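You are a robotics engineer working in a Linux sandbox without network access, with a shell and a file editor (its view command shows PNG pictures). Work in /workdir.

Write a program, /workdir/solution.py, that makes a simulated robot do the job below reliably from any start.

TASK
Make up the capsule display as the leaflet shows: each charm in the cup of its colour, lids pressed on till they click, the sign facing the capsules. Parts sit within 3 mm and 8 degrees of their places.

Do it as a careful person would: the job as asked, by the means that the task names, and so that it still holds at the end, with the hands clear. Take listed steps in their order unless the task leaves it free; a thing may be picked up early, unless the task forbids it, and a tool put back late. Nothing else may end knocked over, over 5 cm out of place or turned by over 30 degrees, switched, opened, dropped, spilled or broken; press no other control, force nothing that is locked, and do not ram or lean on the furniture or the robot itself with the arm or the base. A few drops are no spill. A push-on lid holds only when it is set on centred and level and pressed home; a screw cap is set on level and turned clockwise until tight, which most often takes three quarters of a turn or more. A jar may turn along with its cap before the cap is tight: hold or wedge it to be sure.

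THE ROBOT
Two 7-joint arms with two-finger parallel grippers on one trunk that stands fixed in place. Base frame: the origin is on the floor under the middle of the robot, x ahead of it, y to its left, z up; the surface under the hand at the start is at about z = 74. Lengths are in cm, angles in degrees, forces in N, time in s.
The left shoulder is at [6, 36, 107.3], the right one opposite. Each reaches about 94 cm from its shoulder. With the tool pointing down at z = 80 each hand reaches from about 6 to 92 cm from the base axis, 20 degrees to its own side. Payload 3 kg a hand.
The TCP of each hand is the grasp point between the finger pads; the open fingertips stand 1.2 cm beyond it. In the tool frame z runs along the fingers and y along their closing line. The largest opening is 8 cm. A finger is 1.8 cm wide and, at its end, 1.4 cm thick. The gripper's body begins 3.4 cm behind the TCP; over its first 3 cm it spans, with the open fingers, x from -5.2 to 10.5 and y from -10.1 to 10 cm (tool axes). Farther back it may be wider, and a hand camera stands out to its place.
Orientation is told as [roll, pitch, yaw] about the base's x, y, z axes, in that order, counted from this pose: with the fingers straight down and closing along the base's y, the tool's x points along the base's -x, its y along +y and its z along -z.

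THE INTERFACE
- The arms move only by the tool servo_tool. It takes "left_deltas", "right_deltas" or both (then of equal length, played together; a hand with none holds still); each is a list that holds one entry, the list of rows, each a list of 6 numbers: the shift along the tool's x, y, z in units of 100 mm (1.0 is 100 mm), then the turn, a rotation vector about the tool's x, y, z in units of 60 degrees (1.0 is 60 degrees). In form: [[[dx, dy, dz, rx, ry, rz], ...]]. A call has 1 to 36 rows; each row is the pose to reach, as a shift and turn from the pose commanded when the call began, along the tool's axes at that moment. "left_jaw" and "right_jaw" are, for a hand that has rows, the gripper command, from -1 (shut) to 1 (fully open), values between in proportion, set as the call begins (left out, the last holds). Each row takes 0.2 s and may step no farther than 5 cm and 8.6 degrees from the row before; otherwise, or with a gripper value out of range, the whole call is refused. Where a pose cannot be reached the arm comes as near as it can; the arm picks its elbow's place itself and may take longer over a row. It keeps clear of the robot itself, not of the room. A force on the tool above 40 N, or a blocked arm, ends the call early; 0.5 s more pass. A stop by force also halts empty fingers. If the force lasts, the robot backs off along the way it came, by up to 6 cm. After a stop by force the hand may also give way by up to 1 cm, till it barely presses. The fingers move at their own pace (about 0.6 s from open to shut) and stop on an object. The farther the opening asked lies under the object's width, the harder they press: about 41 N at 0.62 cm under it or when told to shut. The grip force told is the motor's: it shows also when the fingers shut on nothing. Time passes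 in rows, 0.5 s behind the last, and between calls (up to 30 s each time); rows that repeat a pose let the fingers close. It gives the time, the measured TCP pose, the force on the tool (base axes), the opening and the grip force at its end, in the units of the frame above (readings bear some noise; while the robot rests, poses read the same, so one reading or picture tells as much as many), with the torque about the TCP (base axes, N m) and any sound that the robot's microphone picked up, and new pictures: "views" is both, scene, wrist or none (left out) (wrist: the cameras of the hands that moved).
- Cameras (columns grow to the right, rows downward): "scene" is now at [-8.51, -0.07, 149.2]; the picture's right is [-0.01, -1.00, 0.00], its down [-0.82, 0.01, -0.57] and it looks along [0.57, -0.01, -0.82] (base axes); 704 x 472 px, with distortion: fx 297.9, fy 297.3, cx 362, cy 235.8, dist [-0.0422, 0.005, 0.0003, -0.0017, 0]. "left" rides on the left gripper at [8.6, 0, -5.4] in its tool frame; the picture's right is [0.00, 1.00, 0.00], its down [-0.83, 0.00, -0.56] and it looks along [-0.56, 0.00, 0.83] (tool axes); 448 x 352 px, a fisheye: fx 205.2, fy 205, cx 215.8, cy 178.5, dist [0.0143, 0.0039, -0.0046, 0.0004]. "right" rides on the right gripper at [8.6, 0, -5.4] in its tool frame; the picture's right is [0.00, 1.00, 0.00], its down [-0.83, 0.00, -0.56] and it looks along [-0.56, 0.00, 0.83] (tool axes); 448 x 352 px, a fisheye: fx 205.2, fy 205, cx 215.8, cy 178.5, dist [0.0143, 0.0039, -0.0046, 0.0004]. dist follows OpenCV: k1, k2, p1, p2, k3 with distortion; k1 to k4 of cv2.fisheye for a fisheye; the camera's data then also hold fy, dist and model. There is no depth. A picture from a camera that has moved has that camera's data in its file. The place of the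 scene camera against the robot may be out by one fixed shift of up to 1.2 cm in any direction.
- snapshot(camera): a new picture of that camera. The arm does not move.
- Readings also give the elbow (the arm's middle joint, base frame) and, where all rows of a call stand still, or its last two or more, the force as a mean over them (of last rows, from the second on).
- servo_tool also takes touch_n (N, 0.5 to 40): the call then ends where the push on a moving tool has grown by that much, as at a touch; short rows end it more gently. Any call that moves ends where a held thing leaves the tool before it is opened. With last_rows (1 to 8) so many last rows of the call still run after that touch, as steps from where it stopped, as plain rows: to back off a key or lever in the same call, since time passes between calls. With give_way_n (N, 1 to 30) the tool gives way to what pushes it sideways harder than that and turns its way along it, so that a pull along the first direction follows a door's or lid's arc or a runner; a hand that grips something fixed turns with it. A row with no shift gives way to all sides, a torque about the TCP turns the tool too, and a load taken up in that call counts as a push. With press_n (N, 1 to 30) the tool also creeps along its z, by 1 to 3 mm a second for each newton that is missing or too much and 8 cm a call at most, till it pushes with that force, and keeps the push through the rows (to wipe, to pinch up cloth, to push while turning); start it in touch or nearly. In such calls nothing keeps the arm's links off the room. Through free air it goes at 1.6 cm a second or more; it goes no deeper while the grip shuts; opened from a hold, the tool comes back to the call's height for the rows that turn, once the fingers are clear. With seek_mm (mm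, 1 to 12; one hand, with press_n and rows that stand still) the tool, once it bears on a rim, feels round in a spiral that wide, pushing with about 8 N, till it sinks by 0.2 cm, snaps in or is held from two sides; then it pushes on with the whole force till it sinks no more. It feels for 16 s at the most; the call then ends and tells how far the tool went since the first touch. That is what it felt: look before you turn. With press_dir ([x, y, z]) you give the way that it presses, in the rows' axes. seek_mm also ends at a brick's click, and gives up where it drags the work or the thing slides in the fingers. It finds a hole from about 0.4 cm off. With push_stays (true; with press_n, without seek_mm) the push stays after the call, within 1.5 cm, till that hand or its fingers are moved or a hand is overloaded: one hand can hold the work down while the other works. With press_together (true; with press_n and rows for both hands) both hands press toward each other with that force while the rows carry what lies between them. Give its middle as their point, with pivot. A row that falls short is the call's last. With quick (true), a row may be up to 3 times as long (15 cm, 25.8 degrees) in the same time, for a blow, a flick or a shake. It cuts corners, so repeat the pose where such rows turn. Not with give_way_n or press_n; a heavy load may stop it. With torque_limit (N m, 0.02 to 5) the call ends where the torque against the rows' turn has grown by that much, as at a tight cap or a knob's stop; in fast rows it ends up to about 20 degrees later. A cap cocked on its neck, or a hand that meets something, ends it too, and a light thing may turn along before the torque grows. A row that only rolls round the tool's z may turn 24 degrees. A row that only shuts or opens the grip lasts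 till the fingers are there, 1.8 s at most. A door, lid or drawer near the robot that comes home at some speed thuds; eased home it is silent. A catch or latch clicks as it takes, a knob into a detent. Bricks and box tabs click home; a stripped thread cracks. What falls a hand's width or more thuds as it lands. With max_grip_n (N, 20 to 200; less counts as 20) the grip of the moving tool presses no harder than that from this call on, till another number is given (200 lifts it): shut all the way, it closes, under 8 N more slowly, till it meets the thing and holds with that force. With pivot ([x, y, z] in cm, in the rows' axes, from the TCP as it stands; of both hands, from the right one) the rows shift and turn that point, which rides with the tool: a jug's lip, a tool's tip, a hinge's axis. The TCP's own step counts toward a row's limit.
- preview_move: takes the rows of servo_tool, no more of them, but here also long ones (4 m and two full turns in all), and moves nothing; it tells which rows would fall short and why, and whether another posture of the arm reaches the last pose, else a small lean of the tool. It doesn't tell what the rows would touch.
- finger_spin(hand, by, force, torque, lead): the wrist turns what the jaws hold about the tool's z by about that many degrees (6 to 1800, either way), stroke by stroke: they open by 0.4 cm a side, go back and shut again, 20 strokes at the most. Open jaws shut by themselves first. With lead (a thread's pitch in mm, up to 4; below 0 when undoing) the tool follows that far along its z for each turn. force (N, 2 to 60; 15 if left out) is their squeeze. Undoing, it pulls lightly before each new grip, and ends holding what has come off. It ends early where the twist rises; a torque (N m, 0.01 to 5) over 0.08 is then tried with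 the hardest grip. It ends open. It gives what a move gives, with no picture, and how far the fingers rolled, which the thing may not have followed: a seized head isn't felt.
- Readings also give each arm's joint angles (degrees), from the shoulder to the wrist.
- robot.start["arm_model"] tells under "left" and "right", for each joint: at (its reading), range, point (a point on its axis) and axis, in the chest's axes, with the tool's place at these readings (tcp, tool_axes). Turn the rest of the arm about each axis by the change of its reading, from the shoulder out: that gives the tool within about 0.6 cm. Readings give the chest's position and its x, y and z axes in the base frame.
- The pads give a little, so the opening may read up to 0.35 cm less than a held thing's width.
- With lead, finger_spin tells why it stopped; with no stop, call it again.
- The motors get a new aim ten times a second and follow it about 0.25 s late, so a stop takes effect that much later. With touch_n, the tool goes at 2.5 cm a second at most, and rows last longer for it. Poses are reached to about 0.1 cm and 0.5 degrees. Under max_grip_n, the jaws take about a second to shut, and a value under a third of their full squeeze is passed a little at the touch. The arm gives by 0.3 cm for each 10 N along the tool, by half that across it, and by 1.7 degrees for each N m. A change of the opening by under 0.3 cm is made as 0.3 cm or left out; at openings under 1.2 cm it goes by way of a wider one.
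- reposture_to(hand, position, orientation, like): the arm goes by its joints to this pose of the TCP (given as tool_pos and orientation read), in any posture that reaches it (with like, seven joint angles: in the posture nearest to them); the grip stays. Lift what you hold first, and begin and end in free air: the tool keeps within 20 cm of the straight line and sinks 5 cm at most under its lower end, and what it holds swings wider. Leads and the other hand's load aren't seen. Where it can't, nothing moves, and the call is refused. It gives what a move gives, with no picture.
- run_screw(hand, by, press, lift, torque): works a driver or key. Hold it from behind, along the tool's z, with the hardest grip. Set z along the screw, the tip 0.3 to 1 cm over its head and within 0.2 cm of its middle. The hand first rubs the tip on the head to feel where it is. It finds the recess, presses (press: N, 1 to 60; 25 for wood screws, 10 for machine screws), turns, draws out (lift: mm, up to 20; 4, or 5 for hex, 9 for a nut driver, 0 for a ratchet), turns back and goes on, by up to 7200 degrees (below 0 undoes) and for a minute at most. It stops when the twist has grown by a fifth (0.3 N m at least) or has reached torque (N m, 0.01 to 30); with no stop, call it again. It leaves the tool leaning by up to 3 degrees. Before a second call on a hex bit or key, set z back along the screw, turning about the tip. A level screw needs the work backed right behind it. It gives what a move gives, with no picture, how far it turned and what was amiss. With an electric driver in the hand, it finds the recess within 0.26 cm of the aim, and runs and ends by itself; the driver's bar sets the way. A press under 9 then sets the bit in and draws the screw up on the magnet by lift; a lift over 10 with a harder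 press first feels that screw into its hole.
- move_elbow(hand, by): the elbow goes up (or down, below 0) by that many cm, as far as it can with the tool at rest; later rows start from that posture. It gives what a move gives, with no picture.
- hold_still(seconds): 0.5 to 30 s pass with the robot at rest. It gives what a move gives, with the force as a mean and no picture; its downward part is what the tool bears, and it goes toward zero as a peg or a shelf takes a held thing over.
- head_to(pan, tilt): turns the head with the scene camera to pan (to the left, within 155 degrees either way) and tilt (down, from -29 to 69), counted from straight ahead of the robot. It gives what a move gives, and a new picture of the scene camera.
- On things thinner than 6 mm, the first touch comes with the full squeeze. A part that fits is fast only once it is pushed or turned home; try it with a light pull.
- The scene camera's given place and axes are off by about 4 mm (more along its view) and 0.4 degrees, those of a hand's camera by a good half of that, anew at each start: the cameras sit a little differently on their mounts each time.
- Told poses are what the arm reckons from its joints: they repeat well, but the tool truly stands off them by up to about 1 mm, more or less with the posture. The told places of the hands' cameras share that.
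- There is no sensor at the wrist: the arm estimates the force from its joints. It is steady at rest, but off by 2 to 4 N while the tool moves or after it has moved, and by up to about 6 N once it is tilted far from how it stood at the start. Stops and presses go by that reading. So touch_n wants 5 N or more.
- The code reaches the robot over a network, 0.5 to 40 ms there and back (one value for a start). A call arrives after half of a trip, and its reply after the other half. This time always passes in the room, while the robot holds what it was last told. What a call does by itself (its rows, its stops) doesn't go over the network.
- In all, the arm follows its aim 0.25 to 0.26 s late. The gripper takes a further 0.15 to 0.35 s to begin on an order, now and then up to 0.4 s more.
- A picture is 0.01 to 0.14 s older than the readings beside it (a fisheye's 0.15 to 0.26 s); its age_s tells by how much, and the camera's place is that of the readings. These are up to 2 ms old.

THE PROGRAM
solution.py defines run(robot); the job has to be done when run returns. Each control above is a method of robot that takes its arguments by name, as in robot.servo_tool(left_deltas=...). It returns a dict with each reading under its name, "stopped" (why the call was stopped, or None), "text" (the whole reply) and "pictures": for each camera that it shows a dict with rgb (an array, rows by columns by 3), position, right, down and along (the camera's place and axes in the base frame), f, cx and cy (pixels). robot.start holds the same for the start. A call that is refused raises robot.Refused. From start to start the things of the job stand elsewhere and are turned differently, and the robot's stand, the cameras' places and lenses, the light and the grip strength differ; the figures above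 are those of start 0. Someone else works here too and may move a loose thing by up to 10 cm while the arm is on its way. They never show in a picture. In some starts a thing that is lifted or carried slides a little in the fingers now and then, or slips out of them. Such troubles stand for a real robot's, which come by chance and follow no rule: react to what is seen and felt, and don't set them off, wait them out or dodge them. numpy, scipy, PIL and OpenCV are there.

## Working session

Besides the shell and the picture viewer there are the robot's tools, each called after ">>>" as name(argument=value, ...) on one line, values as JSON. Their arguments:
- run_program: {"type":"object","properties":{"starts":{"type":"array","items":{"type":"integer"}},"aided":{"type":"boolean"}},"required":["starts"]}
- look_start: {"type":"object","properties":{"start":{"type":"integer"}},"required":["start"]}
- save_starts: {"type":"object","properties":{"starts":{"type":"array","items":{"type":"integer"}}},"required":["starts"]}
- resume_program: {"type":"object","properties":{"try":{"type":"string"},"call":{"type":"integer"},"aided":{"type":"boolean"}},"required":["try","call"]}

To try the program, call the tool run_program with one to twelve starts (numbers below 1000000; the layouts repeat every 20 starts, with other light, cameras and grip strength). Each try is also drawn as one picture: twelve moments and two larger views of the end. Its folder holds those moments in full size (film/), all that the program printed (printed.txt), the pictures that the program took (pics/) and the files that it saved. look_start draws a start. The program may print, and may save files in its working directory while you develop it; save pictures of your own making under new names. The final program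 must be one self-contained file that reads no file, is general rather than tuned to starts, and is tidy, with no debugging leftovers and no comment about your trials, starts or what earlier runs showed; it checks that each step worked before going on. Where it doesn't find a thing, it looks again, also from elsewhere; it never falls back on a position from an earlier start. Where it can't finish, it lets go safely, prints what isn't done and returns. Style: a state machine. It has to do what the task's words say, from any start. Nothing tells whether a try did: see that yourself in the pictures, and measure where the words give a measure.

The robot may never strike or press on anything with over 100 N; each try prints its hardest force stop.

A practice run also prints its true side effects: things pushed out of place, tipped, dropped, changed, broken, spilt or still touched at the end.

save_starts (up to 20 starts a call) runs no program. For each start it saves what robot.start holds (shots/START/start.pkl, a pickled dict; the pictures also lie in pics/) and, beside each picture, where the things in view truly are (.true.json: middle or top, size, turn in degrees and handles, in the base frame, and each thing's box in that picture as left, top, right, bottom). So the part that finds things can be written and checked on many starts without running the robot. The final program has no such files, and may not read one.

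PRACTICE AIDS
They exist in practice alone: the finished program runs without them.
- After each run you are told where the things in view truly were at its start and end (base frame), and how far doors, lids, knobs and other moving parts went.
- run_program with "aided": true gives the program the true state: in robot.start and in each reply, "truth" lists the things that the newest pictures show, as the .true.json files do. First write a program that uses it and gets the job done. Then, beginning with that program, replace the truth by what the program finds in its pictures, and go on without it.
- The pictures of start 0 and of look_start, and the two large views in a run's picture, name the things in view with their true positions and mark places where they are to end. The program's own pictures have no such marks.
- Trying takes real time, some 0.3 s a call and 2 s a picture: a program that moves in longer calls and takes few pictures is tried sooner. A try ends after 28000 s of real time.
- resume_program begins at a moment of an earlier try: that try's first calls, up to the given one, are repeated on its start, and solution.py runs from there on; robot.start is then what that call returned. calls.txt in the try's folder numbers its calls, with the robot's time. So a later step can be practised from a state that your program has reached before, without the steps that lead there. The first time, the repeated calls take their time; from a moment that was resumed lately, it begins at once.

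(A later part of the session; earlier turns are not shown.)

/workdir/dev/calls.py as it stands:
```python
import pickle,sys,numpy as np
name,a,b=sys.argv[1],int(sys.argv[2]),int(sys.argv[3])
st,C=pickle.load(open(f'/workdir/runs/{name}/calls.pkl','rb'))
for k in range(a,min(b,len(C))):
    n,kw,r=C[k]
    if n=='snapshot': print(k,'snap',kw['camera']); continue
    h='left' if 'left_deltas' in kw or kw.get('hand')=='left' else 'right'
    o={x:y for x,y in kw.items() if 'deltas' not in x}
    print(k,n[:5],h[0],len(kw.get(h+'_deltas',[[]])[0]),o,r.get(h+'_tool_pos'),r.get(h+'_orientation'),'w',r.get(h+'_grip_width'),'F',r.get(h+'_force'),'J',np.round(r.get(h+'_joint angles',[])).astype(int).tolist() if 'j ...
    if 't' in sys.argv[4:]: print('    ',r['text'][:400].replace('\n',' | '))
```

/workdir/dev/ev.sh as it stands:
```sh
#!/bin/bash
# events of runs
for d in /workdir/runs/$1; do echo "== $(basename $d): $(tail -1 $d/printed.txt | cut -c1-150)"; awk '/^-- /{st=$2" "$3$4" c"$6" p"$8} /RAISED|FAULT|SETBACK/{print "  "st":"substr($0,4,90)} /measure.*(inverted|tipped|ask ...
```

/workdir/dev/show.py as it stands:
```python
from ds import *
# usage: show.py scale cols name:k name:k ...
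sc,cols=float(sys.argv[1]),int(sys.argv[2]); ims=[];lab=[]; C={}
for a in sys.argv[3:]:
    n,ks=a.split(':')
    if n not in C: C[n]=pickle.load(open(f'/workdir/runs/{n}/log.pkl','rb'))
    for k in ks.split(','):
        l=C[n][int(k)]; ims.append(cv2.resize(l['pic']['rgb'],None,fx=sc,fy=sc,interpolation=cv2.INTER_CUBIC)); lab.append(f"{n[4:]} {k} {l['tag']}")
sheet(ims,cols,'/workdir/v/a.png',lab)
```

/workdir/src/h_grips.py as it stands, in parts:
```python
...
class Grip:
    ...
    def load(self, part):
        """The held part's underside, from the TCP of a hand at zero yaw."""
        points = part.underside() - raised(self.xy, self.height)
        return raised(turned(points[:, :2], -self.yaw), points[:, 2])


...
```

>>> run_program(starts=[2,4,5,8,10,11,13,14,15,16,17,19], aided=true)

```text
start 2: the program ran to its end; ended at 745 s after 385 calls; force stops 0; side effects: none; picture: runs/025_start2/film.png
truly, at the start (base frame, cm): capsule display block middle [55.2, 9.9, 75.2], turned 92.0 degrees; capsule cup middle [32.6, 42.1, 75.3], turned 158.0 degrees; heart charm middle [38.4, 19.8, 74.6], turned 26.0 degrees; capsule cup middle [39.8, 12.9, 75.3], turned 67.0 degrees; star charm middle [55.9, 29.3, 74.6], turned -173.0 degrees; capsule cup middle [31.3, 19.6, 75.3], turned 106.0 degrees; dice charm middle [38.2, 5.2, 74.8], turned 172.0 degrees; capsule cup middle [42.0, 34.7, 75.3], turned -91.0 degrees; bear charm middle [36.8, 28.7, 74.6], turned 13.0 degrees; capsule sign middle [57.8, -11.5, 78.8], turned -60.0 degrees; capsule lid middle [41.6, -17.9, 75.3], turned -59.0 degrees; capsule lid middle [37.2, -26.4, 75.3], turned 108.0 degrees; capsule lid middle [40.2, -0.7, 75.3], turned -60.0 degrees; capsule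 lid middle [34.2, -10.1, 75.3], turned 177.0 degrees; cracked bead middle [56.1, 46.6, 75.6], turned -95.0 degrees; sign rest middle [57.8, -11.5, 75.1], turned -60.0 degrees
truly, at the end (base frame, cm): capsule display block middle [55.2, 9.9, 75.2], turned 92.0 degrees; capsule cup middle [57.4, -0.2, 76.7], turned 161.0 degrees; capsule cup middle [57.2, 6.4, 76.7], turned 69.0 degrees; star charm middle [57.0, 6.5, 76.4], turned 92.0 degrees; capsule cup middle [56.9, 13.3, 76.7], turned 88.0 degrees; dice charm middle [56.8, 13.3, 76.6], turned 92.0 degrees; capsule cup middle [56.7, 20.2, 76.7], turned -88.0 degrees; bear charm middle [56.6, 20.1, 76.4], turned 93.0 degrees; capsule sign middle [51.1, 9.8, 79.6], turned 92.0 degrees; capsule lid middle [56.9, 13.3, 79.0], turned -57.0 degrees; capsule lid middle [56.7, 20.2, 78.9], turned 108.0 degrees; capsule lid middle [57.4, -0.2, 78.9], turned -58.0 degrees; capsule lid middle [57.2, 6.4, 78.9], turned 178.0 degrees; screw-on key ring middle [44.9, 46.5, 77.0], turned -90.0 degrees; star bead middle [45.0, 51.2, 75.4], turned -90.0 degrees; flower bead middle [44.9, 55.8, 75.4], turned -90.0 degrees
The display is made up.

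start 4: the program ran to its end; ended at 835 s after 428 calls; force stops 0; side effects: none; picture: runs/025_start4/film.png
truly, at the start (base frame, cm): capsule display block middle [49.5, 1.0, 75.2], turned -90.0 degrees; capsule cup middle [36.1, 25.4, 75.3], turned -170.0 degrees; heart charm middle [46.9, 18.5, 74.6], turned 83.0 degrees; capsule cup middle [32.1, 15.8, 75.3], turned -152.0 degrees; star charm middle [58.4, -12.7, 74.6], turned -135.0 degrees; capsule cup middle [35.1, 34.7, 75.3], turned -86.0 degrees; dice charm middle [51.9, -16.5, 74.8], turned -151.0 degrees; capsule cup middle [46.2, 28.8, 75.3], turned -138.0 degrees; bear charm middle [52.5, 21.2, 74.6], turned 14.0 degrees; capsule sign middle [54.6, -24.4, 78.8], turned -85.0 degrees; capsule lid middle [33.5, -6.0, 75.3], turned -14.0 degrees; capsule lid middle [34.8, -18.5, 75.3], turned -158.0 degrees; capsule lid middle [35.2, -28.6, 75.3], turned -113.0 degrees; capsule lid middle [55.4, -34.9, 75.3], turned -174.0 degrees; sign rest middle [54.6, -24.4, 75.1], turned -85.0 degrees; leaflet middle [76.4, -9.1, 87.3], turned -78.0 degrees
truly, at the end (base frame, cm): capsule display block middle [49.5, 1.0, 75.2], turned -90.0 degrees; capsule cup middle [47.8, 11.0, 76.7], turned -170.0 degrees; heart charm middle [47.6, 11.0, 76.4], turned -90.0 degrees; capsule cup middle [47.7, 4.3, 76.7], turned -148.0 degrees; star charm middle [47.9, 4.5, 76.4], turned -92.0 degrees; capsule cup middle [47.6, -2.4, 76.7], turned -86.0 degrees; dice charm middle [47.6, -2.5, 76.6], turned -94.0 degrees; capsule cup middle [47.8, -9.2, 76.7], turned -138.0 degrees; bear charm middle [47.9, -9.2, 76.4], turned -90.0 degrees; capsule sign middle [53.3, 1.0, 79.6], turned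 -90.0 degrees; capsule lid middle [47.8, 11.0, 79.0], turned -14.0 degrees; capsule lid middle [47.7, 4.3, 79.0], turned -159.0 degrees; capsule lid middle [47.7, -2.5, 79.0], turned -113.0 degrees; capsule lid middle [47.8, -9.2, 79.0], turned -175.0 degrees; letter bead middle [39.9, 55.4, 75.6], turned -95.0 degrees; flower bead middle [39.9, 50.8, 75.4], turned -90.0 degrees
The display is made up.

start 5: the program ran to its end; ended at 669 s after 355 calls; force stops 0; side effects: none; picture: runs/025_start5/film.png
truly, at the start (base frame, cm): capsule display block middle [54.5, -4.2, 75.2], turned -89.0 degrees; capsule cup middle [62.7, 28.8, 75.3], turned -171.0 degrees; heart charm middle [43.1, -6.3, 74.6], turned 41.0 degrees; capsule cup middle [64.9, -11.1, 75.3], turned -161.0 degrees; star charm middle [43.8, -0.7, 74.6], turned -70.0 degrees; capsule cup middle [46.7, 17.6, 75.3], turned 36.0 degrees; dice charm middle [52.2, -30.8, 74.8], turned 89.0 degrees; capsule cup middle [41.0, 6.0, 75.3], turned 45.0 degrees; bear charm middle [36.7, 25.2, 74.6], turned 51.0 degrees; capsule sign middle [63.0, -32.5, 78.8], turned -62.0 degrees; capsule lid middle [33.9, -12.1, 75.3], turned 66.0 degrees; capsule lid middle [33.9, -33.1, 75.3], turned -35.0 degrees; capsule lid middle [58.0, -22.5, 75.3], turned 0.0 degrees; capsule lid middle [41.3, -20.6, 75.3], turned -92.0 degrees; leaflet middle [83.1, -9.4, 87.3], turned -82.0 degrees; bead loop middle [94.9, 19.5, 104.1], turned -86.0 degrees
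truly, at the end (base frame, cm): capsule display block middle [54.5, -4.2, 75.2], turned -89.0 degrees; capsule cup middle [52.7, 5.9, 76.7], turned -171.0 degrees; heart charm middle [52.5, 5.9, 76.4], turned -89.0 degrees; capsule cup middle [52.8, -0.9, 76.7], turned 160.0 degrees; star charm middle [52.8, -0.9, 76.4], turned -89.0 degrees; capsule cup middle [52.8, -7.6, 76.7], turned 37.0 degrees; dice charm middle [52.8, -7.6, 76.6], turned -89.0 degrees; capsule cup middle [52.9, -14.4, 76.7], turned 36.0 degrees; bear charm middle [52.9, -14.4, 76.4], turned -91.0 degrees; capsule sign middle [63.0, -32.5, 78.8], turned -62.0 degrees; capsule lid middle [52.8, -0.9, 78.9], turned 67.0 degrees; capsule lid middle [33.9, -33.1, 75.3], turned -35.0 degrees; capsule lid middle [52.7, 6.0, 79.0], turned -1.0 degrees; capsule lid middle [52.8, -7.6, 79.0], turned -92.0 degrees; letter bead middle [44.9, 50.4, 75.6], turned -95.0 degrees; sign rest middle [63.0, -32.5, 75.1], turned -62.0 degrees
Not done: green lid, teal sign

start 8: the program ran to its end; ended at 701 s after 374 calls; force stops 0; side effects: none; picture: runs/025_start8/film.png
truly, at the start (base frame, cm): capsule display block middle [50.3, 0.9, 75.2], turned -92.0 degrees; capsule cup middle [37.0, 20.0, 75.3], turned 158.0 degrees; heart charm middle [26.0, 10.3, 74.6], turned -34.0 degrees; capsule cup middle [27.9, 17.7, 75.3], turned -5.0 degrees; star charm middle [35.6, -5.8, 74.6], turned 118.0 degrees; capsule cup middle [27.0, -4.1, 75.3], turned 147.0 degrees; dice charm middle [40.9, -2.2, 74.8], turned 41.0 degrees; capsule cup middle [33.7, 6.8, 75.3], turned -134.0 degrees; bear charm middle [51.4, -16.7, 74.6], turned 42.0 degrees; capsule sign middle [56.9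, -27.9, 78.8], turned -88.0 degrees; capsule lid middle [38.6, -12.3, 75.3], turned -15.0 degrees; capsule lid middle [35.2, -20.2, 75.3], turned 81.0 degrees; capsule lid middle [38.6, -28.2, 75.3], turned -104.0 degrees; capsule lid middle [60.7, -18.0, 75.3], turned -95.0 degrees; leaflet middle [74.8, 14.8, 87.3], turned -99.0 degrees; sign rest middle [56.9, -27.9, 75.1], turned -88.0 degrees
truly, at the end (base frame, cm): capsule display block middle [50.3, 0.8, 75.2], turned -92.0 degrees; capsule cup middle [48.8, 11.0, 76.7], turned 156.0 degrees; heart charm middle [48.9, 11.0, 76.4], turned -92.0 degrees; capsule cup middle [48.7, 4.3, 76.7], turned -7.0 degrees; star charm middle [48.7, 4.3, 76.4], turned -92.0 degrees; capsule cup middle [48.4, -2.5, 76.7], turned 145.0 degrees; dice charm middle [48.6, -2.6, 76.6], turned -93.0 degrees; capsule cup middle [48.3, -9.2, 76.7], turned -136.0 degrees; bear charm middle [48.4, -9.3, 76.4], turned -92.0 degrees; capsule sign middle [53.9, 0.8, 79.6], turned -92.0 degrees; capsule lid middle [48.8, 10.9, 79.0], turned -8.0 degrees; capsule lid middle [48.4, -2.5, 78.9], turned 78.0 degrees; capsule lid middle [48.3, -9.2, 78.9], turned -106.0 degrees; capsule lid middle [48.7, 4.3, 79.0], turned -68.0 degrees; letter bead middle [39.9, 55.4, 75.6], turned -95.0 degrees; flower bead middle [39.9, 50.8, 75.4], turned -90.0 degrees
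The display is made up.

start 10: the program ran to its end; ended at 774 s after 390 calls; force stops 0; side effects: none; picture: runs/025_start10/film.png
truly, at the start (base frame, cm): capsule display block middle [47.1, -1.8, 75.2], turned 92.0 degrees; capsule cup middle [35.7, 28.8, 75.3], turned 101.0 degrees; heart charm middle [57.9, 7.3, 74.6], turned 94.0 degrees; capsule cup middle [33.0, 16.6, 75.3], turned -15.0 degrees; star charm middle [34.2, -14.0, 74.6], turned -69.0 degrees; capsule cup middle [24.1, 11.6, 75.3], turned -47.0 degrees; dice charm middle [43.2, -31.9, 74.8], turned 169.0 degrees; capsule cup middle [53.8, 23.2, 75.3], turned -147.0 degrees; bear charm middle [42.4, 27.7, 74.6], turned -144.0 degrees; capsule sign middle [42.6, -23.9, 78.8], turned -82.0 degrees; capsule lid middle [25.4, -3.1, 75.3], turned -96.0 degrees; capsule lid middle [32.2, 5.1, 75.3], turned -78.0 degrees; capsule lid middle [32.6, -3.8, 75.3], turned 88.0 degrees; capsule lid middle [33.2, -36.6, 75.3], turned 69.0 degrees; sign rest middle [42.6, -23.9, 75.1], turned -82.0 degrees; cracked bead middle [51.1, 36.6, 75.6], turned -95.0 degrees
truly, at the end (base frame, cm): capsule display block middle [47.1, -1.8, 75.2], turned 92.0 degrees; capsule cup middle [49.1, -11.9, 76.7], turned 74.0 degrees; heart charm middle [49.2, -11.9, 76.4], turned 91.0 degrees; capsule cup middle [49.2, -5.2, 76.7], turned -14.0 degrees; star charm middle [49.1, -5.3, 76.4], turned 92.0 degrees; capsule cup middle [48.8, 1.6, 76.7], turned -45.0 degrees; dice charm middle [48.8, 1.6, 76.6], turned 91.0 degrees; capsule cup middle [48.7, 8.5, 76.7], turned -146.0 degrees; bear charm middle [48.7, 8.5, 76.4], turned 90.0 degrees; capsule sign middle [43.3, -1.8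, 79.6], turned 91.0 degrees; capsule lid middle [48.8, 1.6, 79.0], turned -95.0 degrees; capsule lid middle [49.2, -5.2, 78.9], turned -76.0 degrees; capsule lid middle [49.2, -11.9, 79.0], turned 39.0 degrees; capsule lid middle [48.7, 8.5, 78.9], turned 72.0 degrees; letter bead middle [39.9, 50.4, 75.6], turned -95.0 degrees; spare bead middle [45.5, 50.4, 75.6], turned -89.0 degrees
The display is made up.

start 11: the program ran to its end; ended at 461 s after 263 calls; force stops 0; side effects: none; picture: runs/025_start11/film.png
truly, at the start (base frame, cm): capsule display block middle [54.4, 11.0, 75.2], turned 90.0 degrees; capsule cup middle [49.2, 33.3, 75.3], turned -85.0 degrees; heart charm middle [42.5, 6.2, 74.6], turned -43.0 degrees; capsule cup middle [35.5, 5.4, 75.3], turned -86.0 degrees; star charm middle [30.8, -9.5, 74.6], turned 114.0 degrees; capsule cup middle [31.7, 12.8, 75.3], turned 126.0 degrees; dice charm middle [42.0, -1.2, 74.8], turned -76.0 degrees; capsule cup middle [39.8, 23.9, 75.3], turned -113.0 degrees; bear charm middle [33.1, 41.0, 74.6], turned 82.0 degrees; capsule sign middle [48.4, -18.3, 78.8], turned -85.0 degrees; capsule lid middle [28.6, -23.5, 75.3], turned 121.0 degrees; capsule lid middle [66.2, -25.3, 75.3], turned -96.0 degrees; capsule lid middle [38.3, -12.2, 75.3], turned 158.0 degrees; capsule lid middle [37.1, -24.4, 75.3], turned 59.0 degrees; sign rest middle [48.4, -18.3, 75.1], turned -85.0 degrees; leaflet middle [74.8, 11.5, 87.3], turned -86.0 degrees
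truly, at the end (base frame, cm): capsule display block middle [54.4, 11.0, 75.2], turned 90.0 degrees; capsule cup middle [56.2, 0.9, 76.7], turned -87.0 degrees; capsule cup middle [56.3, 7.7, 76.7], turned -104.0 degrees; capsule cup middle [56.1, 14.4, 76.7], turned 126.0 degrees; dice charm middle [56.2, 14.4, 76.6], turned 90.0 degrees; capsule cup middle [56.1, 21.2, 76.7], turned -113.0 degrees; bear charm middle [39.5, 29.3, 74.6], turned 82.0 degrees; capsule sign middle [48.4, -18.3, 78.8], turned -85.0 degrees; capsule lid middle [28.6, -23.5, 75.3], turned 121.0 degrees; capsule lid middle [66.2, -25.3, 75.3], turned -96.0 degrees; capsule lid middle [38.3, -12.2, 75.3], turned 158.0 degrees; capsule lid middle [37.1, -24.4, 75.3], turned 59.0 degrees; screw-on key ring middle [39.9, 46.5, 77.0], turned -90.0 degrees; star bead middle [40.0, 51.2, 75.4], turned -90.0 degrees; spare bead middle [45.5, 51.2, 75.6], turned -86.0 degrees; cracked bead middle [51.1, 46.6, 75.6], turned -95.0 degrees
Not done: green charm, pink lid, yellow lid, blue lid, green lid, teal sign

start 13: the program ran to its end; ended at 720 s after 361 calls; force stops 0; side effects: none; picture: runs/025_start13/film.png
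truly, at the start (base frame, cm): capsule display block middle [53.4, -3.0, 75.2], turned 91.0 degrees; capsule cup middle [32.8, 21.6, 75.3], turned 84.0 degrees; heart charm middle [57.3, 22.7, 74.6], turned -159.0 degrees; capsule cup middle [27.6, 10.5, 75.3], turned 7.0 degrees; star charm middle [37.8, -14.9, 74.6], turned 34.0 degrees; capsule cup middle [44.4, 31.4, 75.3], turned -53.0 degrees; dice charm middle [37.8, -19.1, 74.8], turned 170.0 degrees; capsule cup middle [45.2, 19.6, 75.3], turned 96.0 degrees; bear charm middle [63.8, 28.8, 74.6], turned -140.0 degrees; capsule sign middle [48.2, -26.6, 78.8], turned -90.0 degrees; capsule lid middle [29.7, -30.4, 75.3], turned -124.0 degrees; capsule lid middle [40.1, -28.0, 75.3], turned 99.0 degrees; capsule lid middle [28.8, -19.9, 75.3], turned -104.0 degrees; capsule lid middle [39.8, -4.6, 75.3], turned 130.0 degrees; bead loop middle [89.9, 24.5, 104.1], turned -86.0 degrees; bead loop middle [89.9, 33.5, 104.1], turned -91.0 degrees
truly, at the end (base frame, cm): capsule display block middle [53.4, -3.1, 75.2], turned 91.0 degrees; capsule cup middle [55.2, -13.3, 76.7], turned 85.0 degrees; capsule cup middle [55.1, -6.4, 76.7], turned 8.0 degrees; star charm middle [55.1, -6.4, 76.4], turned 91.0 degrees; capsule cup middle [55.1, 0.4, 76.7], turned -52.0 degrees; dice charm middle [55.1, 0.4, 76.6], turned 91.0 degrees; capsule cup middle [55.0, 7.2, 76.7], turned 97.0 degrees; bear charm middle [55.0, 7.2, 76.4], turned 90.0 degrees; capsule sign middle [49.8, -3.0, 79.6], turned 91.0 degrees; capsule lid middle [55.1, 0.4, 79.0], turned -124.0 degrees; capsule lid middle [55.2, -6.4, 79.0], turned 52.0 degrees; capsule lid middle [55.0, 7.2, 79.0], turned -104.0 degrees; capsule lid middle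 [55.2, -13.3, 79.0], turned 132.0 degrees; letter bead middle [39.9, 55.4, 75.6], turned -95.0 degrees; flower bead middle [39.9, 50.8, 75.4], turned -90.0 degrees; letter bead middle [45.5, 50.8, 75.6], turned -93.0 degrees
The display is made up.

start 14: the program ran to its end; ended at 709 s after 380 calls; force stops 0; side effects: none; picture: runs/025_start14/film.png
truly, at the start (base frame, cm): capsule display block middle [57.0, 18.2, 75.2], turned -79.0 degrees; capsule cup middle [40.3, 37.9, 75.3], turned 74.0 degrees; heart charm middle [48.3, 40.0, 74.6], turned -175.0 degrees; capsule cup middle [42.2, 17.1, 75.3], turned 82.0 degrees; star charm middle [62.1, 48.6, 74.6], turned 101.0 degrees; capsule cup middle [42.7, 27.0, 75.3], turned 124.0 degrees; dice charm middle [33.4, -1.8, 74.8], turned -114.0 degrees; capsule cup middle [57.0, 37.7, 75.3], turned 168.0 degrees; bear charm middle [53.9, -1.3, 74.6], turned 158.0 degrees; capsule sign middle [61.5, -8.0, 78.8], turned -86.0 degrees; capsule lid middle [32.2, 25.4, 75.3], turned -40.0 degrees; capsule lid middle [40.9, -8.9, 75.3], turned 139.0 degrees; capsule lid middle [49.1, -18.0, 75.3], turned 1.0 degrees; capsule lid middle [38.5, 6.3, 75.3], turned -41.0 degrees; leaflet middle [78.7, 16.6, 87.3], turned -89.0 degrees; sign rest middle [61.5, -8.0, 75.1], turned -86.0 degrees
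truly, at the end (base frame, cm): capsule display block middle [57.0, 18.2, 75.2], turned -79.0 degrees; capsule cup middle [53.4, 27.8, 76.7], turned 75.0 degrees; heart charm middle [53.3, 27.8, 76.4], turned -78.0 degrees; capsule cup middle [54.7, 21.3, 76.7], turned 82.0 degrees; star charm middle [54.8, 21.2, 76.4], turned -78.0 degrees; capsule cup middle [55.9, 14.5, 76.7], turned 125.0 degrees; dice charm middle [55.8, 14.5, 76.6], turned -80.0 degrees; capsule cup middle [57.2, 7.8, 76.7], turned 168.0 degrees; bear charm middle [57.3, 7.9, 76.4], turned -78.0 degrees; capsule sign middle [60.8, 18.9, 79.6], turned -79.0 degrees; capsule lid middle [54.7, 21.3, 79.0], turned -37.0 degrees; capsule lid middle [55.9, 14.5, 78.9], turned 141.0 degrees; capsule lid middle [57.2, 7.8, 78.9], turned -22.0 degrees; capsule lid middle [53.4, 27.8, 79.0], turned -41.0 degrees; screw-on key ring middle [44.9, 56.5, 77.0], turned -90.0 degrees; star bead middle [45.1, 61.2, 75.4], turned -90.0 degrees
The display is made up.

start 15: the program ran to its end; ended at 781 s after 410 calls; force stops 0; side effects: none; picture: runs/025_start15/film.png
truly, at the start (base frame, cm): capsule display block middle [50.9, 11.6, 75.2], turned -93.0 degrees; capsule cup middle [47.0, 32.7, 75.3], turned -29.0 degrees; heart charm middle [27.9, -17.0, 74.6], turned 77.0 degrees; capsule cup middle [33.8, 30.7, 75.3], turned 89.0 degrees; star charm middle [61.0, -1.1, 74.6], turned 94.0 degrees; capsule cup middle [37.8, 17.3, 75.3], turned 29.0 degrees; dice charm middle [29.4, 10.4, 74.8], turned 101.0 degrees; capsule cup middle [31.8, 52.4, 75.3], turned -88.0 degrees; bear charm middle [38.0, -12.5, 74.6], turned -5.0 degrees; capsule sign middle [56.0,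 -13.8, 78.8], turned -84.0 degrees; capsule lid middle [59.8, -23.3, 75.3], turned -174.0 degrees; capsule lid middle [37.6, 4.8, 75.3], turned 17.0 degrees; capsule lid middle [37.3, -6.1, 75.3], turned 106.0 degrees; capsule lid middle [41.5, -19.0, 75.3], turned -120.0 degrees; sign rest middle [56.0, -13.8, 75.1], turned -84.0 degrees; cracked bead middle [51.1, 51.6, 75.6], turned -95.0 degrees
truly, at the end (base frame, cm): capsule display block middle [50.9, 11.4, 75.2], turned -93.0 degrees; capsule cup middle [49.8, 21.7, 76.7], turned -32.0 degrees; heart charm middle [49.7, 21.6, 76.4], turned -93.0 degrees; capsule cup middle [49.4, 14.8, 76.7], turned 85.0 degrees; star charm middle [49.5, 15.0, 76.4], turned -93.0 degrees; capsule cup middle [49.0, 8.1, 76.7], turned 35.0 degrees; dice charm middle [49.0, 8.1, 76.6], turned -95.0 degrees; capsule cup middle [48.5, 1.3, 76.7], turned -141.0 degrees; bear charm middle [48.6, 1.4, 76.4], turned -95.0 degrees; capsule sign middle [54.7, 11.2, 79.6], turned -93.0 degrees; capsule lid middle [48.5, 1.3, 79.0], turned -168.0 degrees; capsule lid middle [49.8, 21.7, 78.9], turned 23.0 degrees; capsule lid middle [49.4, 14.8, 79.0], turned 113.0 degrees; capsule lid middle [49.0, 8.1, 79.0], turned -108.0 degrees; screw-on key ring middle [39.9, 51.5, 77.0], turned -90.0 degrees; star bead middle [40.0, 56.2, 75.4], turned -90.0 degrees
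The display is made up.

start 16: the program ran to its end; ended at 943 s after 475 calls; force stops 0; side effects: none; picture: runs/025_start16/film.png
truly, at the start (base frame, cm): capsule display block middle [56.7, 12.4, 75.2], turned 89.0 degrees; capsule cup middle [31.7, 17.3, 75.3], turned 0.0 degrees; heart charm middle [40.9, 18.2, 74.6], turned 2.0 degrees; capsule cup middle [34.2, 25.6, 75.3], turned 96.0 degrees; star charm middle [52.7, -6.7, 74.6], turned 101.0 degrees; capsule cup middle [34.9, -8.6, 75.3], turned -172.0 degrees; dice charm middle [64.1, -14.9, 74.8], turned 145.0 degrees; capsule cup middle [33.8, 42.1, 75.3], turned -112.0 degrees; bear charm middle [42.7, 38.0, 74.6], turned -151.0 degrees; capsule sign middle [57.1, -17.2, 78.8], turned -73.0 degrees; capsule lid middle [40.1, 6.9, 75.3], turned 119.0 degrees; capsule lid middle [33.1, -25.1, 75.3], turned 54.0 degrees; capsule lid middle [41.9, -16.4, 75.3], turned -81.0 degrees; capsule lid middle [44.5, -4.0, 75.3], turned 73.0 degrees; bead cluster keyring middle [94.9, -40.0, 104.3], turned -96.0 degrees; sign rest middle [57.1, -17.2, 75.1], turned -73.0 degrees
truly, at the end (base frame, cm): capsule display block middle [57.3, 12.4, 75.2], turned 89.0 degrees; capsule cup middle [58.9, 2.2, 76.7], turned -2.0 degrees; heart charm middle [58.9, 2.3, 76.4], turned 89.0 degrees; capsule cup middle [59.0, 9.0, 76.7], turned 95.0 degrees; star charm middle [58.9, 9.0, 76.4], turned 89.0 degrees; capsule cup middle [59.2, 15.9, 76.7], turned -172.0 degrees; dice charm middle [59.1, 15.8, 76.6], turned 89.0 degrees; capsule cup middle [59.1, 22.6, 76.7], turned -94.0 degrees; capsule sign middle [48.4, 11.9, 75.5], turned 89.0 degrees; capsule lid middle [58.9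, 2.1, 79.0], turned 118.0 degrees; capsule lid middle [59.1, 22.6, 78.9], turned 53.0 degrees; capsule lid middle [59.2, 15.9, 79.0], turned -81.0 degrees; capsule lid middle [59.0, 9.0, 78.9], turned 73.0 degrees; screw-on key ring middle [44.9, 46.5, 77.0], turned -90.0 degrees; star bead middle [45.0, 51.2, 75.4], turned -90.0 degrees; flower bead middle [44.9, 55.8, 75.4], turned -90.0 degrees
Not done: teal sign

start 17: the program ran to its end; ended at 770 s after 413 calls; force stops 0; side effects: none; picture: runs/025_start17/film.png
truly, at the start (base frame, cm): capsule display block middle [56.3, 4.1, 75.2], turned -94.0 degrees; capsule cup middle [33.8, 17.6, 75.3], turned 0.0 degrees; heart charm middle [44.6, 5.9, 74.6], turned -110.0 degrees; capsule cup middle [38.5, 33.6, 75.3], turned 150.0 degrees; star charm middle [45.7, 0.8, 74.6], turned -165.0 degrees; capsule cup middle [43.9, 14.0, 75.3], turned 109.0 degrees; dice charm middle [35.7, 4.0, 74.8], turned -170.0 degrees; capsule cup middle [53.4, 25.4, 75.3], turned -156.0 degrees; bear charm middle [43.7, -16.1, 74.6], turned 147.0 degrees; capsule sign middle [51.2, -17.5, 78.8], turned -84.0 degrees; capsule lid middle [41.7, -23.1, 75.3], turned -31.0 degrees; capsule lid middle [59.0, -29.4, 75.3], turned 171.0 degrees; capsule lid middle [34.1, -7.4, 75.3], turned -71.0 degrees; capsule lid middle [68.1, -26.1, 75.3], turned 27.0 degrees; sign rest middle [51.2, -17.5, 75.1], turned -84.0 degrees; screw-on key ring middle [44.9, 41.5, 77.0], turned -90.0 degrees
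truly, at the end (base frame, cm): capsule display block middle [56.3, 3.8, 75.2], turned -95.0 degrees; capsule cup middle [55.3, 14.2, 76.7], turned -5.0 degrees; heart charm middle [55.2, 14.1, 76.4], turned -95.0 degrees; capsule cup middle [54.9, 7.4, 76.7], turned 155.0 degrees; star charm middle [54.9, 7.5, 76.4], turned -96.0 degrees; capsule cup middle [54.3, 0.6, 76.7], turned 114.0 degrees; dice charm middle [54.2, 0.6, 76.6], turned -94.0 degrees; capsule cup middle [53.6, -6.2, 76.7], turned -162.0 degrees; bear charm middle [53.8, -6.1, 76.4], turned -96.0 degrees; capsule sign middle [60.0, 3.4, 79.6], turned -94.0 degrees; capsule lid middle [55.3, 14.2, 79.0], turned -23.0 degrees; capsule lid middle [54.3, 0.7, 79.0], turned -142.0 degrees; capsule lid middle [54.9, 7.4, 79.0], turned -66.0 degrees; capsule lid middle [53.6, -6.2, 79.0], turned 39.0 degrees; letter bead middle [44.9, 55.4, 75.6], turned -95.0 degrees; flower bead middle [44.9, 50.8, 75.4], turned -90.0 degrees
The display is made up.

start 19: the program ran to its end; ended at 823 s after 488 calls; force stops 0; side effects: none; picture: runs/025_start19/film.png
truly, at the start (base frame, cm): capsule display block middle [62.0, -2.0, 75.2], turned -89.0 degrees; capsule cup middle [68.8, 26.7, 75.3], turned 56.0 degrees; heart charm middle [51.3, 1.6, 74.6], turned 101.0 degrees; capsule cup middle [49.5, 31.6, 75.3], turned -180.0 degrees; star charm middle [62.1, 24.6, 74.6], turned 80.0 degrees; capsule cup middle [43.0, 24.9, 75.3], turned 77.0 degrees; dice charm middle [44.6, 0.8, 74.8], turned -21.0 degrees; capsule cup middle [46.6, 16.4, 75.3], turned 71.0 degrees; bear charm middle [49.3, -16.6, 74.6], turned 36.0 degrees; capsule sign middle [74.9, -22.7, 78.8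], turned -108.0 degrees; capsule lid middle [41.1, -9.1, 75.3], turned 142.0 degrees; capsule lid middle [43.0, -33.0, 75.3], turned -90.0 degrees; capsule lid middle [51.7, -28.1, 75.3], turned -153.0 degrees; capsule lid middle [39.3, -19.7, 75.3], turned 145.0 degrees; sign rest middle [74.9, -22.7, 75.1], turned -108.0 degrees; screw-on key ring middle [49.9, 41.5, 77.0], turned -90.0 degrees
truly, at the end (base frame, cm): capsule display block middle [62.0, -2.0, 75.2], turned -89.0 degrees; capsule cup middle [60.0, 8.1, 76.7], turned 57.0 degrees; heart charm middle [45.5, 12.9, 74.6], turned 93.0 degrees; capsule cup middle [60.2, 1.3, 76.7], turned -179.0 degrees; star charm middle [62.1, 24.6, 74.6], turned 80.0 degrees; capsule cup middle [60.3, -5.4, 76.7], turned 78.0 degrees; dice charm middle [44.6, 0.8, 74.8], turned -21.0 degrees; capsule cup middle [60.4, -12.3, 76.7], turned 72.0 degrees; bear charm middle [49.3, -16.6, 74.6], turned 36.0 degrees; capsule sign middle [74.9, -22.7, 78.8], turned -108.0 degrees; capsule lid middle [41.1, -9.1, 75.3], turned 142.0 degrees; capsule lid middle [43.0, -33.0, 75.3], turned -90.0 degrees; capsule lid middle [51.7, -28.1, 75.3], turned -153.0 degrees; capsule lid middle [39.3, -19.7, 75.3], turned 145.0 degrees; letter bead middle [49.9, 55.4, 75.6], turned -95.0 degrees; flower bead middle [49.9, 50.8, 75.4], turned -90.0 degrees
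Not done: pink charm, yellow charm, blue charm, green charm, pink lid, yellow lid, blue lid, green lid, teal sign
```

```bash
cd /workdir; dev/ev.sh '025_*' 11 | cut -c1-150
```

```text
== 025_start10: The display is made up.
  set_down (charm,pink) c124 p37: SETBACK 1 locate
  set_down (charm,blue) c192 p54: SETBACK 1 locate
== 025_start11: Not done: green charm, pink lid, yellow lid, blue lid, green lid, teal sign
  approach (cup,pink) c25 p10: SETBACK 1 locate
  search (cup,pink) c29 p12: SETBACK 2 locate
  set_down (charm,green) c205 p61: SETBACK 1 locate
  locate (charm,green) c208 p61: RAISED the arm fell short
  recover (charm,green) c209 p61: RAISED the arm fell short
  recover (charm,green) c211 p61: RAISED the arm fell short
  recover (charm,green) c213 p61: RAISED the arm fell short
  recover (charm,green) c215 p61: RAISED the arm fell short
  recover (charm,green) c217 p61: RAISED the arm fell short
  recover (charm,green) c219 p61: RAISED the arm fell short
  recover (charm,green) c221 p61: RAISED the arm fell short
== 025_start13: The display is made up.
== 025_start14: The display is made up.
  carry (lid,green) c315 p85: RAISED stopped in row 11 (right hand): the held thing left the tool; the commanded pose i
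  recover (lid,green) c316 p85: SETBACK 2 search
  search (lid,green) c317 p85: SETBACK 3 locate
== 025_start15: The display is made up.
  search (cup,green) c88 p27: SETBACK 1 locate
  approach (charm,yellow) c151 p46: SETBACK 1 locate
  set_down (charm,yellow) c168 p52: SETBACK 2 locate
  locate (lid,green) c336 p92: measure lid [21.6   0.28 74.    0.    0.    0.  ] None
  locate (lid,green) c336 p92: SETBACK 1 locate
  locate (lid,green) c338 p93: measure lid [20.75  5.6  74.    0.    0.    0.  ] askew
  locate (lid,green) c338 p93: SETBACK 2 locate
  set_down (lid,green) c352 p98: SETBACK 3 locate
== 025_start16: Not done: teal sign
  approach (cup,green) c93 p28: measure cup [33.88 42.02 74.    0.    0.    0.  ] None
  approach (cup,green) c93 p28: SETBACK 1 locate
  search (cup,green) c95 p29: SETBACK 2 locate
  set_down (charm,blue) c190 p54: SETBACK 1 locate
  line_up (sign,teal) c378 p98: SETBACK 1 find_block
  slot_sign (sign,teal) c385 p101: SETBACK 2 find_block
  slot_sign (sign,teal) c402 p103: RAISED stopped in row 6 (right hand): the held thing left the tool; the commanded pose is
  recover (sign,teal) c408 p103: SETBACK 4 check_sign
  check_sign (sign,teal) c409 p103: SETBACK 5 search
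  search (sign,teal) c411 p104: SETBACK 6 locate
  locate (sign,teal) c417 p106: measure sign [ 47.19  12.09  74.6    0.     0.   -90.54] None
== 025_start17: The display is made up.
  set_down (charm,green) c202 p57: SETBACK 1 locate
== 025_start19: Not done: pink charm, yellow charm, blue charm, green charm, pink lid, yellow lid, blue lid, green lid, teal sign
  set_down (charm,pink) c123 p37: SETBACK 1 locate
  set_down (charm,pink) c138 p41: SETBACK 2 locate
  set_down (charm,pink) c153 p45: SETBACK 3 locate
  set_down (charm,pink) c168 p49: SETBACK 4 locate
  set_down (charm,pink) c183 p53: SETBACK 5 locate
  set_down (charm,pink) c198 p57: SETBACK 6 locate
  set_down (charm,pink) c213 p61: SETBACK 7 locate
  set_down (charm,pink) c228 p65: SETBACK 8 locate
  set_down (charm,pink) c243 p69: SETBACK 9 locate
  set_down (charm,pink) c258 p73: SETBACK 10 locate
  set_down (charm,pink) c273 p77: SETBACK 11 locate
== 025_start2: The display is made up.
== 025_start4: The display is made up.
  take (cup,yellow) c51 p18: SETBACK 1 locate
  locate (cup,yellow) c57 p18: SETBACK 2 locate
  set_down (charm,blue) c200 p56: SETBACK 1 locate
  locate (lid,green) c350 p91: measure lid [22.33  7.58 74.    0.    0.    0.  ] None
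  locate (lid,green) c350 p91: SETBACK 1 locate
  locate (lid,green) c352 p92: measure lid [20.82 11.61 74.    0.    0.    0.  ] askew
  locate (lid,green) c352 p92: SETBACK 2 locate
  locate (lid,green) c354 p93: measure lid [21.05 18.14 74.    0.    0.    0.  ] askew
  locate (lid,green) c354 p93: SETBACK 3 locate
  locate (lid,green) c356 p94: measure lid [21.05 21.95 74.    0.    0.    0.  ] None
  locate (lid,green) c356 p94: SETBACK 4 locate
== 025_start5: Not done: green lid, teal sign
  locate (charm,yellow) c136 p39: SETBACK 1 locate
  approach (lid,green) c323 p84: SETBACK 1 locate
  locate (lid,green) c327 p86: RAISED the arm fell short
  recover (lid,green) c328 p86: RAISED the arm fell short
  recover (lid,green) c329 p86: RAISED the arm fell short
  recover (lid,green) c330 p86: RAISED the arm fell short
  recover (lid,green) c331 p86: RAISED the arm fell short
  recover (lid,green) c332 p86: RAISED the arm fell short
  recover (lid,green) c333 p86: RAISED the arm fell short
  recover (lid,green) c334 p86: RAISED the arm fell short
  recover (lid,green) c335 p86: RAISED the arm fell short
== 025_start8: The display is made up.
  set_down (charm,green) c195 p56: SETBACK 1 locate
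```

```bash
cd /workdir && python dev/calls.py 025_start5 320 331 j | cut -c1-190; python dev/calls.py 025_start11 203 212 j | cut -c1-190; python - <<'EOF'
import pickle
for n,k in (('025_start5',327),('025_start5',328),('025_start11',208)):
    st,C=pickle.load(open(f'/workdir/runs/{n}/calls.pkl','rb'))
    t=C[k][2]['text']; print([l[:330] for l in t.split('\n') if 'reach' in l or 'short' in l])
EOF
grep -n "move " runs/025_start19/debug.txt | sed -n 5,8p | cut -c1-260
```

```text
320 snap right
321 servo r 16 {'right_jaw': 1.0} [37.86, -38.86, 85.61] [0.1, -0.3, -59.2] w 8.0 F [-0.9, -0.8, 1.1] J [-13, -10, 10, 171, 5, 19, 51]  
322 snap right
323 servo r 23 {'right_jaw': 1.0} [37.57, -26.51, 80.53] [0.0, 0.2, 59.9] w 8.0 F [-1.0, -1.0, 1.7] J [2, 5, 12, 167, -8, 8, -38]  
324 snap right
325 servo r 8 {'right_jaw': 1.0} [33.81, -33.23, 79.3] [0.0, 0.1, 60.1] w 8.0 F [-0.9, 0.3, 1.3] J [-18, 5, 14, 174, -34, 2, -31]  
326 snap right
327 servo r 9 {'right_jaw': 1.0} [33.83, -33.22, 79.69] [0.0, 0.2, 60.1] w 8.0 F [-1.5, 0.6, 0.8] J [-33, 4, 28, 174, -35, 4, -30]  
328 servo r 4 {} [33.84, -33.22, 79.69] [0.0, 0.2, 60.1] w 8.0 F [-1.3, 0.6, 0.7] J [-33, 4, 28, 174, -35, 4, -30]  
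329 servo r 4 {} [33.84, -33.22, 79.69] [0.0, 0.2, 60.1] w 8.0 F [-1.4, 0.9, 0.6] J [-33, 4, 28, 174, -35, 4, -30]  
330 servo r 4 {} [33.84, -33.22, 79.69] [0.0, 0.2, 60.1] w 8.0 F [-1.2, 0.8, 0.6] J [-33, 4, 28, 174, -35, 4, -30]  
203 snap left
204 servo l 15 {} [39.55, 29.52, 76.67] [0.1, -15.0, 42.1] w 2.3 F [0.1, 0.9, 2.1] J [54, 27, -19, 149, 110, -7, -30]  
205 servo l 3 {'touch_n': 6.0} [39.58, 29.53, 75.76] [0.1, -15.0, 42.1] w 2.3 F [-1.2, -0.3, 1.4] J [58, 30, -23, 148, 113, -4, -32]  
206 servo l 5 {'left_jaw': -0.15000000000000002} [39.58, 29.53, 75.76] [0.1, -15.0, 42.1] w 3.4 F [-1.2, -0.3, 1.4] J [58, 30, -23, 148, 113, -4, -32]  
207 servo l 5 {} [39.51, 29.52, 79.69] [0.2, -15.1, 42.1] w 3.4 F [0.3, -1.0, 0.7] J [29, 20, 5, 149, 113, -18, -39]  
208 servo l 9 {'left_jaw': 1.0} [44.6, 34.03, 85.45] [-0.2, -1.9, 41.7] w 8.0 F [-0.9, 0.6, 1.3] J [-14, 22, 22, 127, 163, -33, -118]  
209 servo l 4 {} [44.55, 34.08, 85.54] [-0.2, -1.9, 41.8] w 8.0 F [-1.6, -1.1, 1.8] J [-14, 22, 22, 127, 163, -33, -118]  
210 servo l 12 {'left_jaw': 1.0} [44.14, 34.8, 86.14] [-0.5, -2.2, 40.5] w 8.0 F [-1.8, 0.7, 2.3] J [-16, 20, 22, 128, 163, -33, -120]  
211 servo l 4 {} [44.16, 34.79, 86.13] [-0.5, -2.2, 40.5] w 8.0 F [-1.7, 0.6, 2.4] J [-16, 20, 22, 128, 163, -33, -120]  
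['right hand out of reach, approached as far as the arm can: row 1 (row 1: joint 4 at its end (1 is at the shoulder); short by 2.8 cm and 0.0 degrees)']
['right hand out of reach, approached as far as the arm can: row 1 (row 1: joint 4 at its end (1 is at the shoulder); short by 3.0 cm and 0.0 degrees)']
['left hand out of reach, approached as far as the arm can: row 6 (row 6: joint 5, 6 at its end (1 is at the shoulder); short by 0.8 cm and 2.0 degrees)']
85:    move upright left Grip(yaw=260, xy=(0, 0), height=1.75, width=2.4, force=20.0, penalty=0.3, pitch=0, play=1.1) 0.87 2.0 0.87 2.0 [ 45.5   13.    74.     0.     0.   100.87]
99:    move upright left Grip(yaw=180, xy=(0, -0.09), height=1.9, width=2.17, force=20.0, penalty=0.0, pitch=0.0, play=1.5) -78.91 2.0 -78.91 2.0 [ 45.5   13.    74.     0.     0.   101.09]
113:    move upright left Grip(yaw=180, xy=(0, -0.09), height=1.9, width=2.17, force=20.0, penalty=0.0, pitch=0.0, play=1.5) -79.3 2.0 -79.3 2.0 [ 45.5  13.   74.    0.    0.  100.7]
127:    move upright left Grip(yaw=180, xy=(0, -0.09), height=1.9, width=2.17, force=20.0, penalty=0.0, pitch=0.0, play=1.5) -79.81 2.0 -79.81 2.0 [ 45.5   13.    74.     0.     0.   100.19]
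```

```bash
cd /workdir && grep -n -A9 "^-- locate ('lid', 'green')" runs/025_start5/debug.txt | head -12 | cut -c1-170; python - <<'EOF'
import pickle,numpy as np,glob
np.set_printoptions(precision=2,suppress=True,linewidth=200)
st,C=pickle.load(open('/workdir/runs/025_start5/calls.pkl','rb'))
m=st['arm_model']['right']
for k in m: print(k,np.array(m[k]).tolist() if k in('range','at','tcp') else np.array(m[k]).round(2).tolist())
# all poses reached near the shoulders
out=[]
for f in sorted(glob.glob('/workdir/runs/025_*/calls.pkl')):
    st,C=pickle.load(open(f,'rb'))
    for k,(n,kw,r) in enumerate(C):
        for h,s in(('left',1),('right',-1)):
            if h+'_deltas' in kw:
                p=np.array(r[h+'_tool_pos']); sp=np.hypot(p[0]-6,p[1]-36*s)
                if sp<30 and len(kw[h+'_deltas'][0])>5 and 'max_grip_n' not in kw: out.append((f.split('/')[-2][9:],k,h[0],round(sp,1),round(p[2],1),np.round(r[h+'_joint angles']).astype(int).tolist()))
for o in out[:26]: print(*o)
EOF
```

```text
255:-- locate ('lid', 'green') call 321 pic 83 t 635.4
256-    measure lid [ 33.78 -33.1   74.     0.     0.     0.  ] upright
257--- plan ('lid', 'green') call 323 pic 84 t 639.6
258-    move upright right Grip(yaw=60, xy=(0, 0), height=1.45, width=4.7, force=30.0, penalty=0.0, pitch=0.0, play=1.5) 60.0 2.0 60.46 2.0 None
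259--- approach ('lid', 'green') call 323 pic 84 t 639.6
260-    measure lid [ 33.81 -33.25  74.     0.     0.     0.  ] upright
261-    still there [0.05 0.13 0.   0.   0.   0.  ] 0.27
262-    SETBACK 1 locate
263:-- locate ('lid', 'green') call 327 pic 86 t 647.7
264-    RAISED the arm fell short
265--- recover ('lid', 'green') call 328 pic 86 t 649.0
266-    RAISED the arm fell short
at [-4.09, -41.47, 2.9, 159.25, 2.26, 62.28, -2.89]
range [[-164.0, 164.0], [-99.0, 99.0], [-164.0, 164.0], [6.0, 174.0], [-164.0, 164.0], [-33.0, 179.0], [-209.0, 119.0]]
point [[6.0, -36.0, 0.0], [6.0, -36.0, 0.0], [-14.87, -34.51, 23.68], [-8.68, -34.53, 29.14], [29.1, -36.15, 18.52], [29.1, -36.15, 18.52], [37.87, -36.59, 7.8]]
axis [[0.0, 0.0, 1.0], [0.07, 1.0, 0.0], [-0.66, 0.05, 0.75], [0.03, 1.0, -0.03], [0.88, -0.05, -0.47], [0.05, 1.0, 0.0], [-0.0, 0.0, -1.0]]Traceback (most recent call last):
  File "<stdin>", line 5, in <module>
numpy._core._exceptions._UFuncOutputCastingError: Cannot cast ufunc 'multiply' output from dtype('float64') to dtype('bool') with casting rule 'same_kind'
```

```bash
cd /workdir && cat > dev/t_cramp.py <<'EOF'
import pickle,numpy as np,glob,sys
for f in sorted(glob.glob(f'/workdir/runs/{sys.argv[1]}/calls.pkl')):
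    st,C=pickle.load(open(f,'rb')); last=-9; s=''
    for k,(n,kw,r) in enumerate(C):
        for h,g in(('left',1),('right',-1)):
            if h+'_deltas' in kw:
                p=np.array(r[h+'_tool_pos']); sp=np.hypot(p[0]-6,p[1]-36*g); J=np.round(r[h+'_joint angles']).astype(int).tolist()
                if sp<float(sys.argv[2]) and (k>last+1 or 'max_grip_n' in kw): print(f.split('/')[-2][9:],k,h[0],round(sp,1),round(p[2],1),J)
                elif k==last+1 and sp>=float(sys.argv[2]): print('     then',round(sp,1),J)
                if sp<float(sys.argv[2]): last=k
        if n=='snapshot' and last==k-1: last=k
EOF
python dev/t_cramp.py '025_*' 29 | head -40
```

```text
10 335 r 27.2 79.3 [-36, 5, 22, 174, -46, 2, -29]
10 340 r 27.3 75.5 [-16, 19, -3, 161, -92, -1, 13]
     then 62.1 [1, 42, 31, 109, -33, 39, -8]
11 197 l 27.7 78.0 [73, 29, -52, 162, 128, 11, -61]
11 202 l 27.7 75.8 [71, 36, -48, 160, 132, 16, -61]
     then 34.2 [54, 27, -19, 149, 110, -7, -30]
14 246 l 28.1 79.3 [-20, 6, 29, 172, -47, 4, 5]
14 251 l 28.1 75.4 [-3, 19, 6, 161, -88, 2, 41]
     then 50.7 [-22, 27, 35, 134, -34, 28, -8]
15 49 l 28.3 79.4 [-13, 5, 15, 174, -28, 2, -30]
15 54 l 28.2 76.8 [11, 13, -12, 170, -44, -4, -17]
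     then 48.1 [-3, 22, 25, 140, -24, 22, -21]
2 27 l 27.4 79.4 [-48, 5, 22, 174, -42, 3, 46]
2 32 l 27.4 76.6 [-30, 15, -2, 166, -77, 0, 76]
     then 61.6 [4, 40, 32, 110, -33, 39, 87]
5 325 r 27.9 79.3 [-18, 5, 14, 174, -34, 2, -31]
```

```bash
cd /workdir && sed -n 150,211p src/d1_plan.py; grep -n "^-- .*('lid', 'green')" runs/025_start4/debug.txt | head -8; python dev/show.py 1 3 025_start4:0,91,92
```

```text
        overlap = (card & (face > 0)).sum() / (card | (face > 0)).sum()
        if overlap > best[0]:
            best = overlap, Part("sign", "teal", xy, yaw)
    return best[1] if best[0] > 0.55 else None


def spot_parts(plan, fixtures):
    """Rough places of the cups, charms and lids that lie on the table apart from the fixtures."""
    parts, free = [], plan.lit & ~covered(plan, fixtures)
    for colour in COLOURS:
        for blob in plan.blobs(plan.having(colour, 0.24) & free, 1.0):
            blob = ndimage.binary_fill_holes(blob)
            size = plan.area(blob) / (1 + 0.65 * plan.slant[blob].mean())
            if 1.0 < size < 34 and plan.box(blob)[2] > 1.0 and plan.on_table(blob) > 0.35 and plan.whole(blob):
                parts.append(Part("cup" if size > 9.5 else "charm", colour, plan.xy[blob].mean(0)))
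    return parts + spot_lids(plan, free)


def spot_lids(plan, free):
    """Clear lids show as discs a little greyer and no darker than the table round them."""
    faint = free & (plan.greyness > 0.035) & (np.linalg.norm(plan.tint, axis=-1) < 0.3)
    cells = cv2.erode(faint.astype(np.uint8), disc(1.1 / plan.CELL)) > 0
    cells &= plan.grown(plan.table, 3.0)
    xy = plan.xy[cells][:, None]
    inside, ring = xy + np.vstack([circle(0.8, 6), circle(1.8, 12)]), xy + circle(3.4, 24)
    around = np.percentile(np.abs(plan.at(plan.greyness, ring)), 55, axis=1) if len(xy) else np.zeros(0)
    within = np.sort(plan.at(plan.greyness, inside), 1)[:, :9].mean(1)
    light = np.median(plan.at(plan.light, inside), 1) / np.median(plan.at(plan.light, ring) + 1, 1)
    score = (within - around) * (around < 0.04) * (light > 0.8) * (light < 1.25) * plan.at(plan.seen, inside).all(1)
    lids = []
    while len(score) and score.max() > 0.038:
        best = xy[score.argmax(), 0]
        near = np.linalg.norm(xy[:, 0] - best, axis=1)
        good = (near < 2.0) & (score > 0.6 * score.max())
        place = xy[good, 0].mean(0)
        if plan.at(plan.table, place + circle(4.2, 24)).mean() > 0.3:
            lids.append(Part("lid", None, place))
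        score[near < 4.2] = 0
    return lids


def spot_stray(view, block, contents, kind, colour):
    """A fallen part that has come to lie on the block: a pale or a coloured patch on its top."""
    plan = Plan(view, BLOCK_Z + 1.1)
    top = plan.cast(raised(block.corners(-0.5)[:4, :2], BLOCK_Z)) & plan.lit
    wood = top & ~covered(plan, contents)
    if plan.area(wood) < 40.0:
        return None
    if kind == "lid":
        paleness = plan.layer("pale") / (plan.light + 1.0)
        patch = top & (paleness > np.median(paleness[wood]) + 0.17) & ~covered(plan, [p for p in contents if p.top > CUP_TOP + 1.0])
    else:
        patch = wood & plan.of_part(colour)
    blobs = plan.blobs(plan.opened(patch, 0.4), 1.5 if kind == "charm" else 6.0)
    if not blobs:
        return None
    return Part(kind, colour, plan.xy[max(blobs, key=plan.area)].mean(0), z=BLOCK_Z + 0.8 * (kind == "lid"), doubt=0.5)


def covered(plan, prisms):
    """The cells of a plan where the picture shows one of these prisms instead."""
    return np.any([plan.cast(p.corners(0.4)) for p in prisms] + [np.zeros(plan.shape, bool)], 0)
281:-- locate ('lid', 'green') call 350 pic 91 t 700.0
284:-- locate ('lid', 'green') call 352 pic 92 t 705.8
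287:-- locate ('lid', 'green') call 354 pic 93 t 707.8
290:-- locate ('lid', 'green') call 356 pic 94 t 710.2
293:-- locate ('lid', 'green') call 358 pic 95 t 712.4
296:-- locate ('lid', 'green') call 360 pic 96 t 714.9
299:-- locate ('lid', 'green') call 362 pic 97 t 717.3
302:-- locate ('lid', 'green') call 364 pic 98 t 719.3
```

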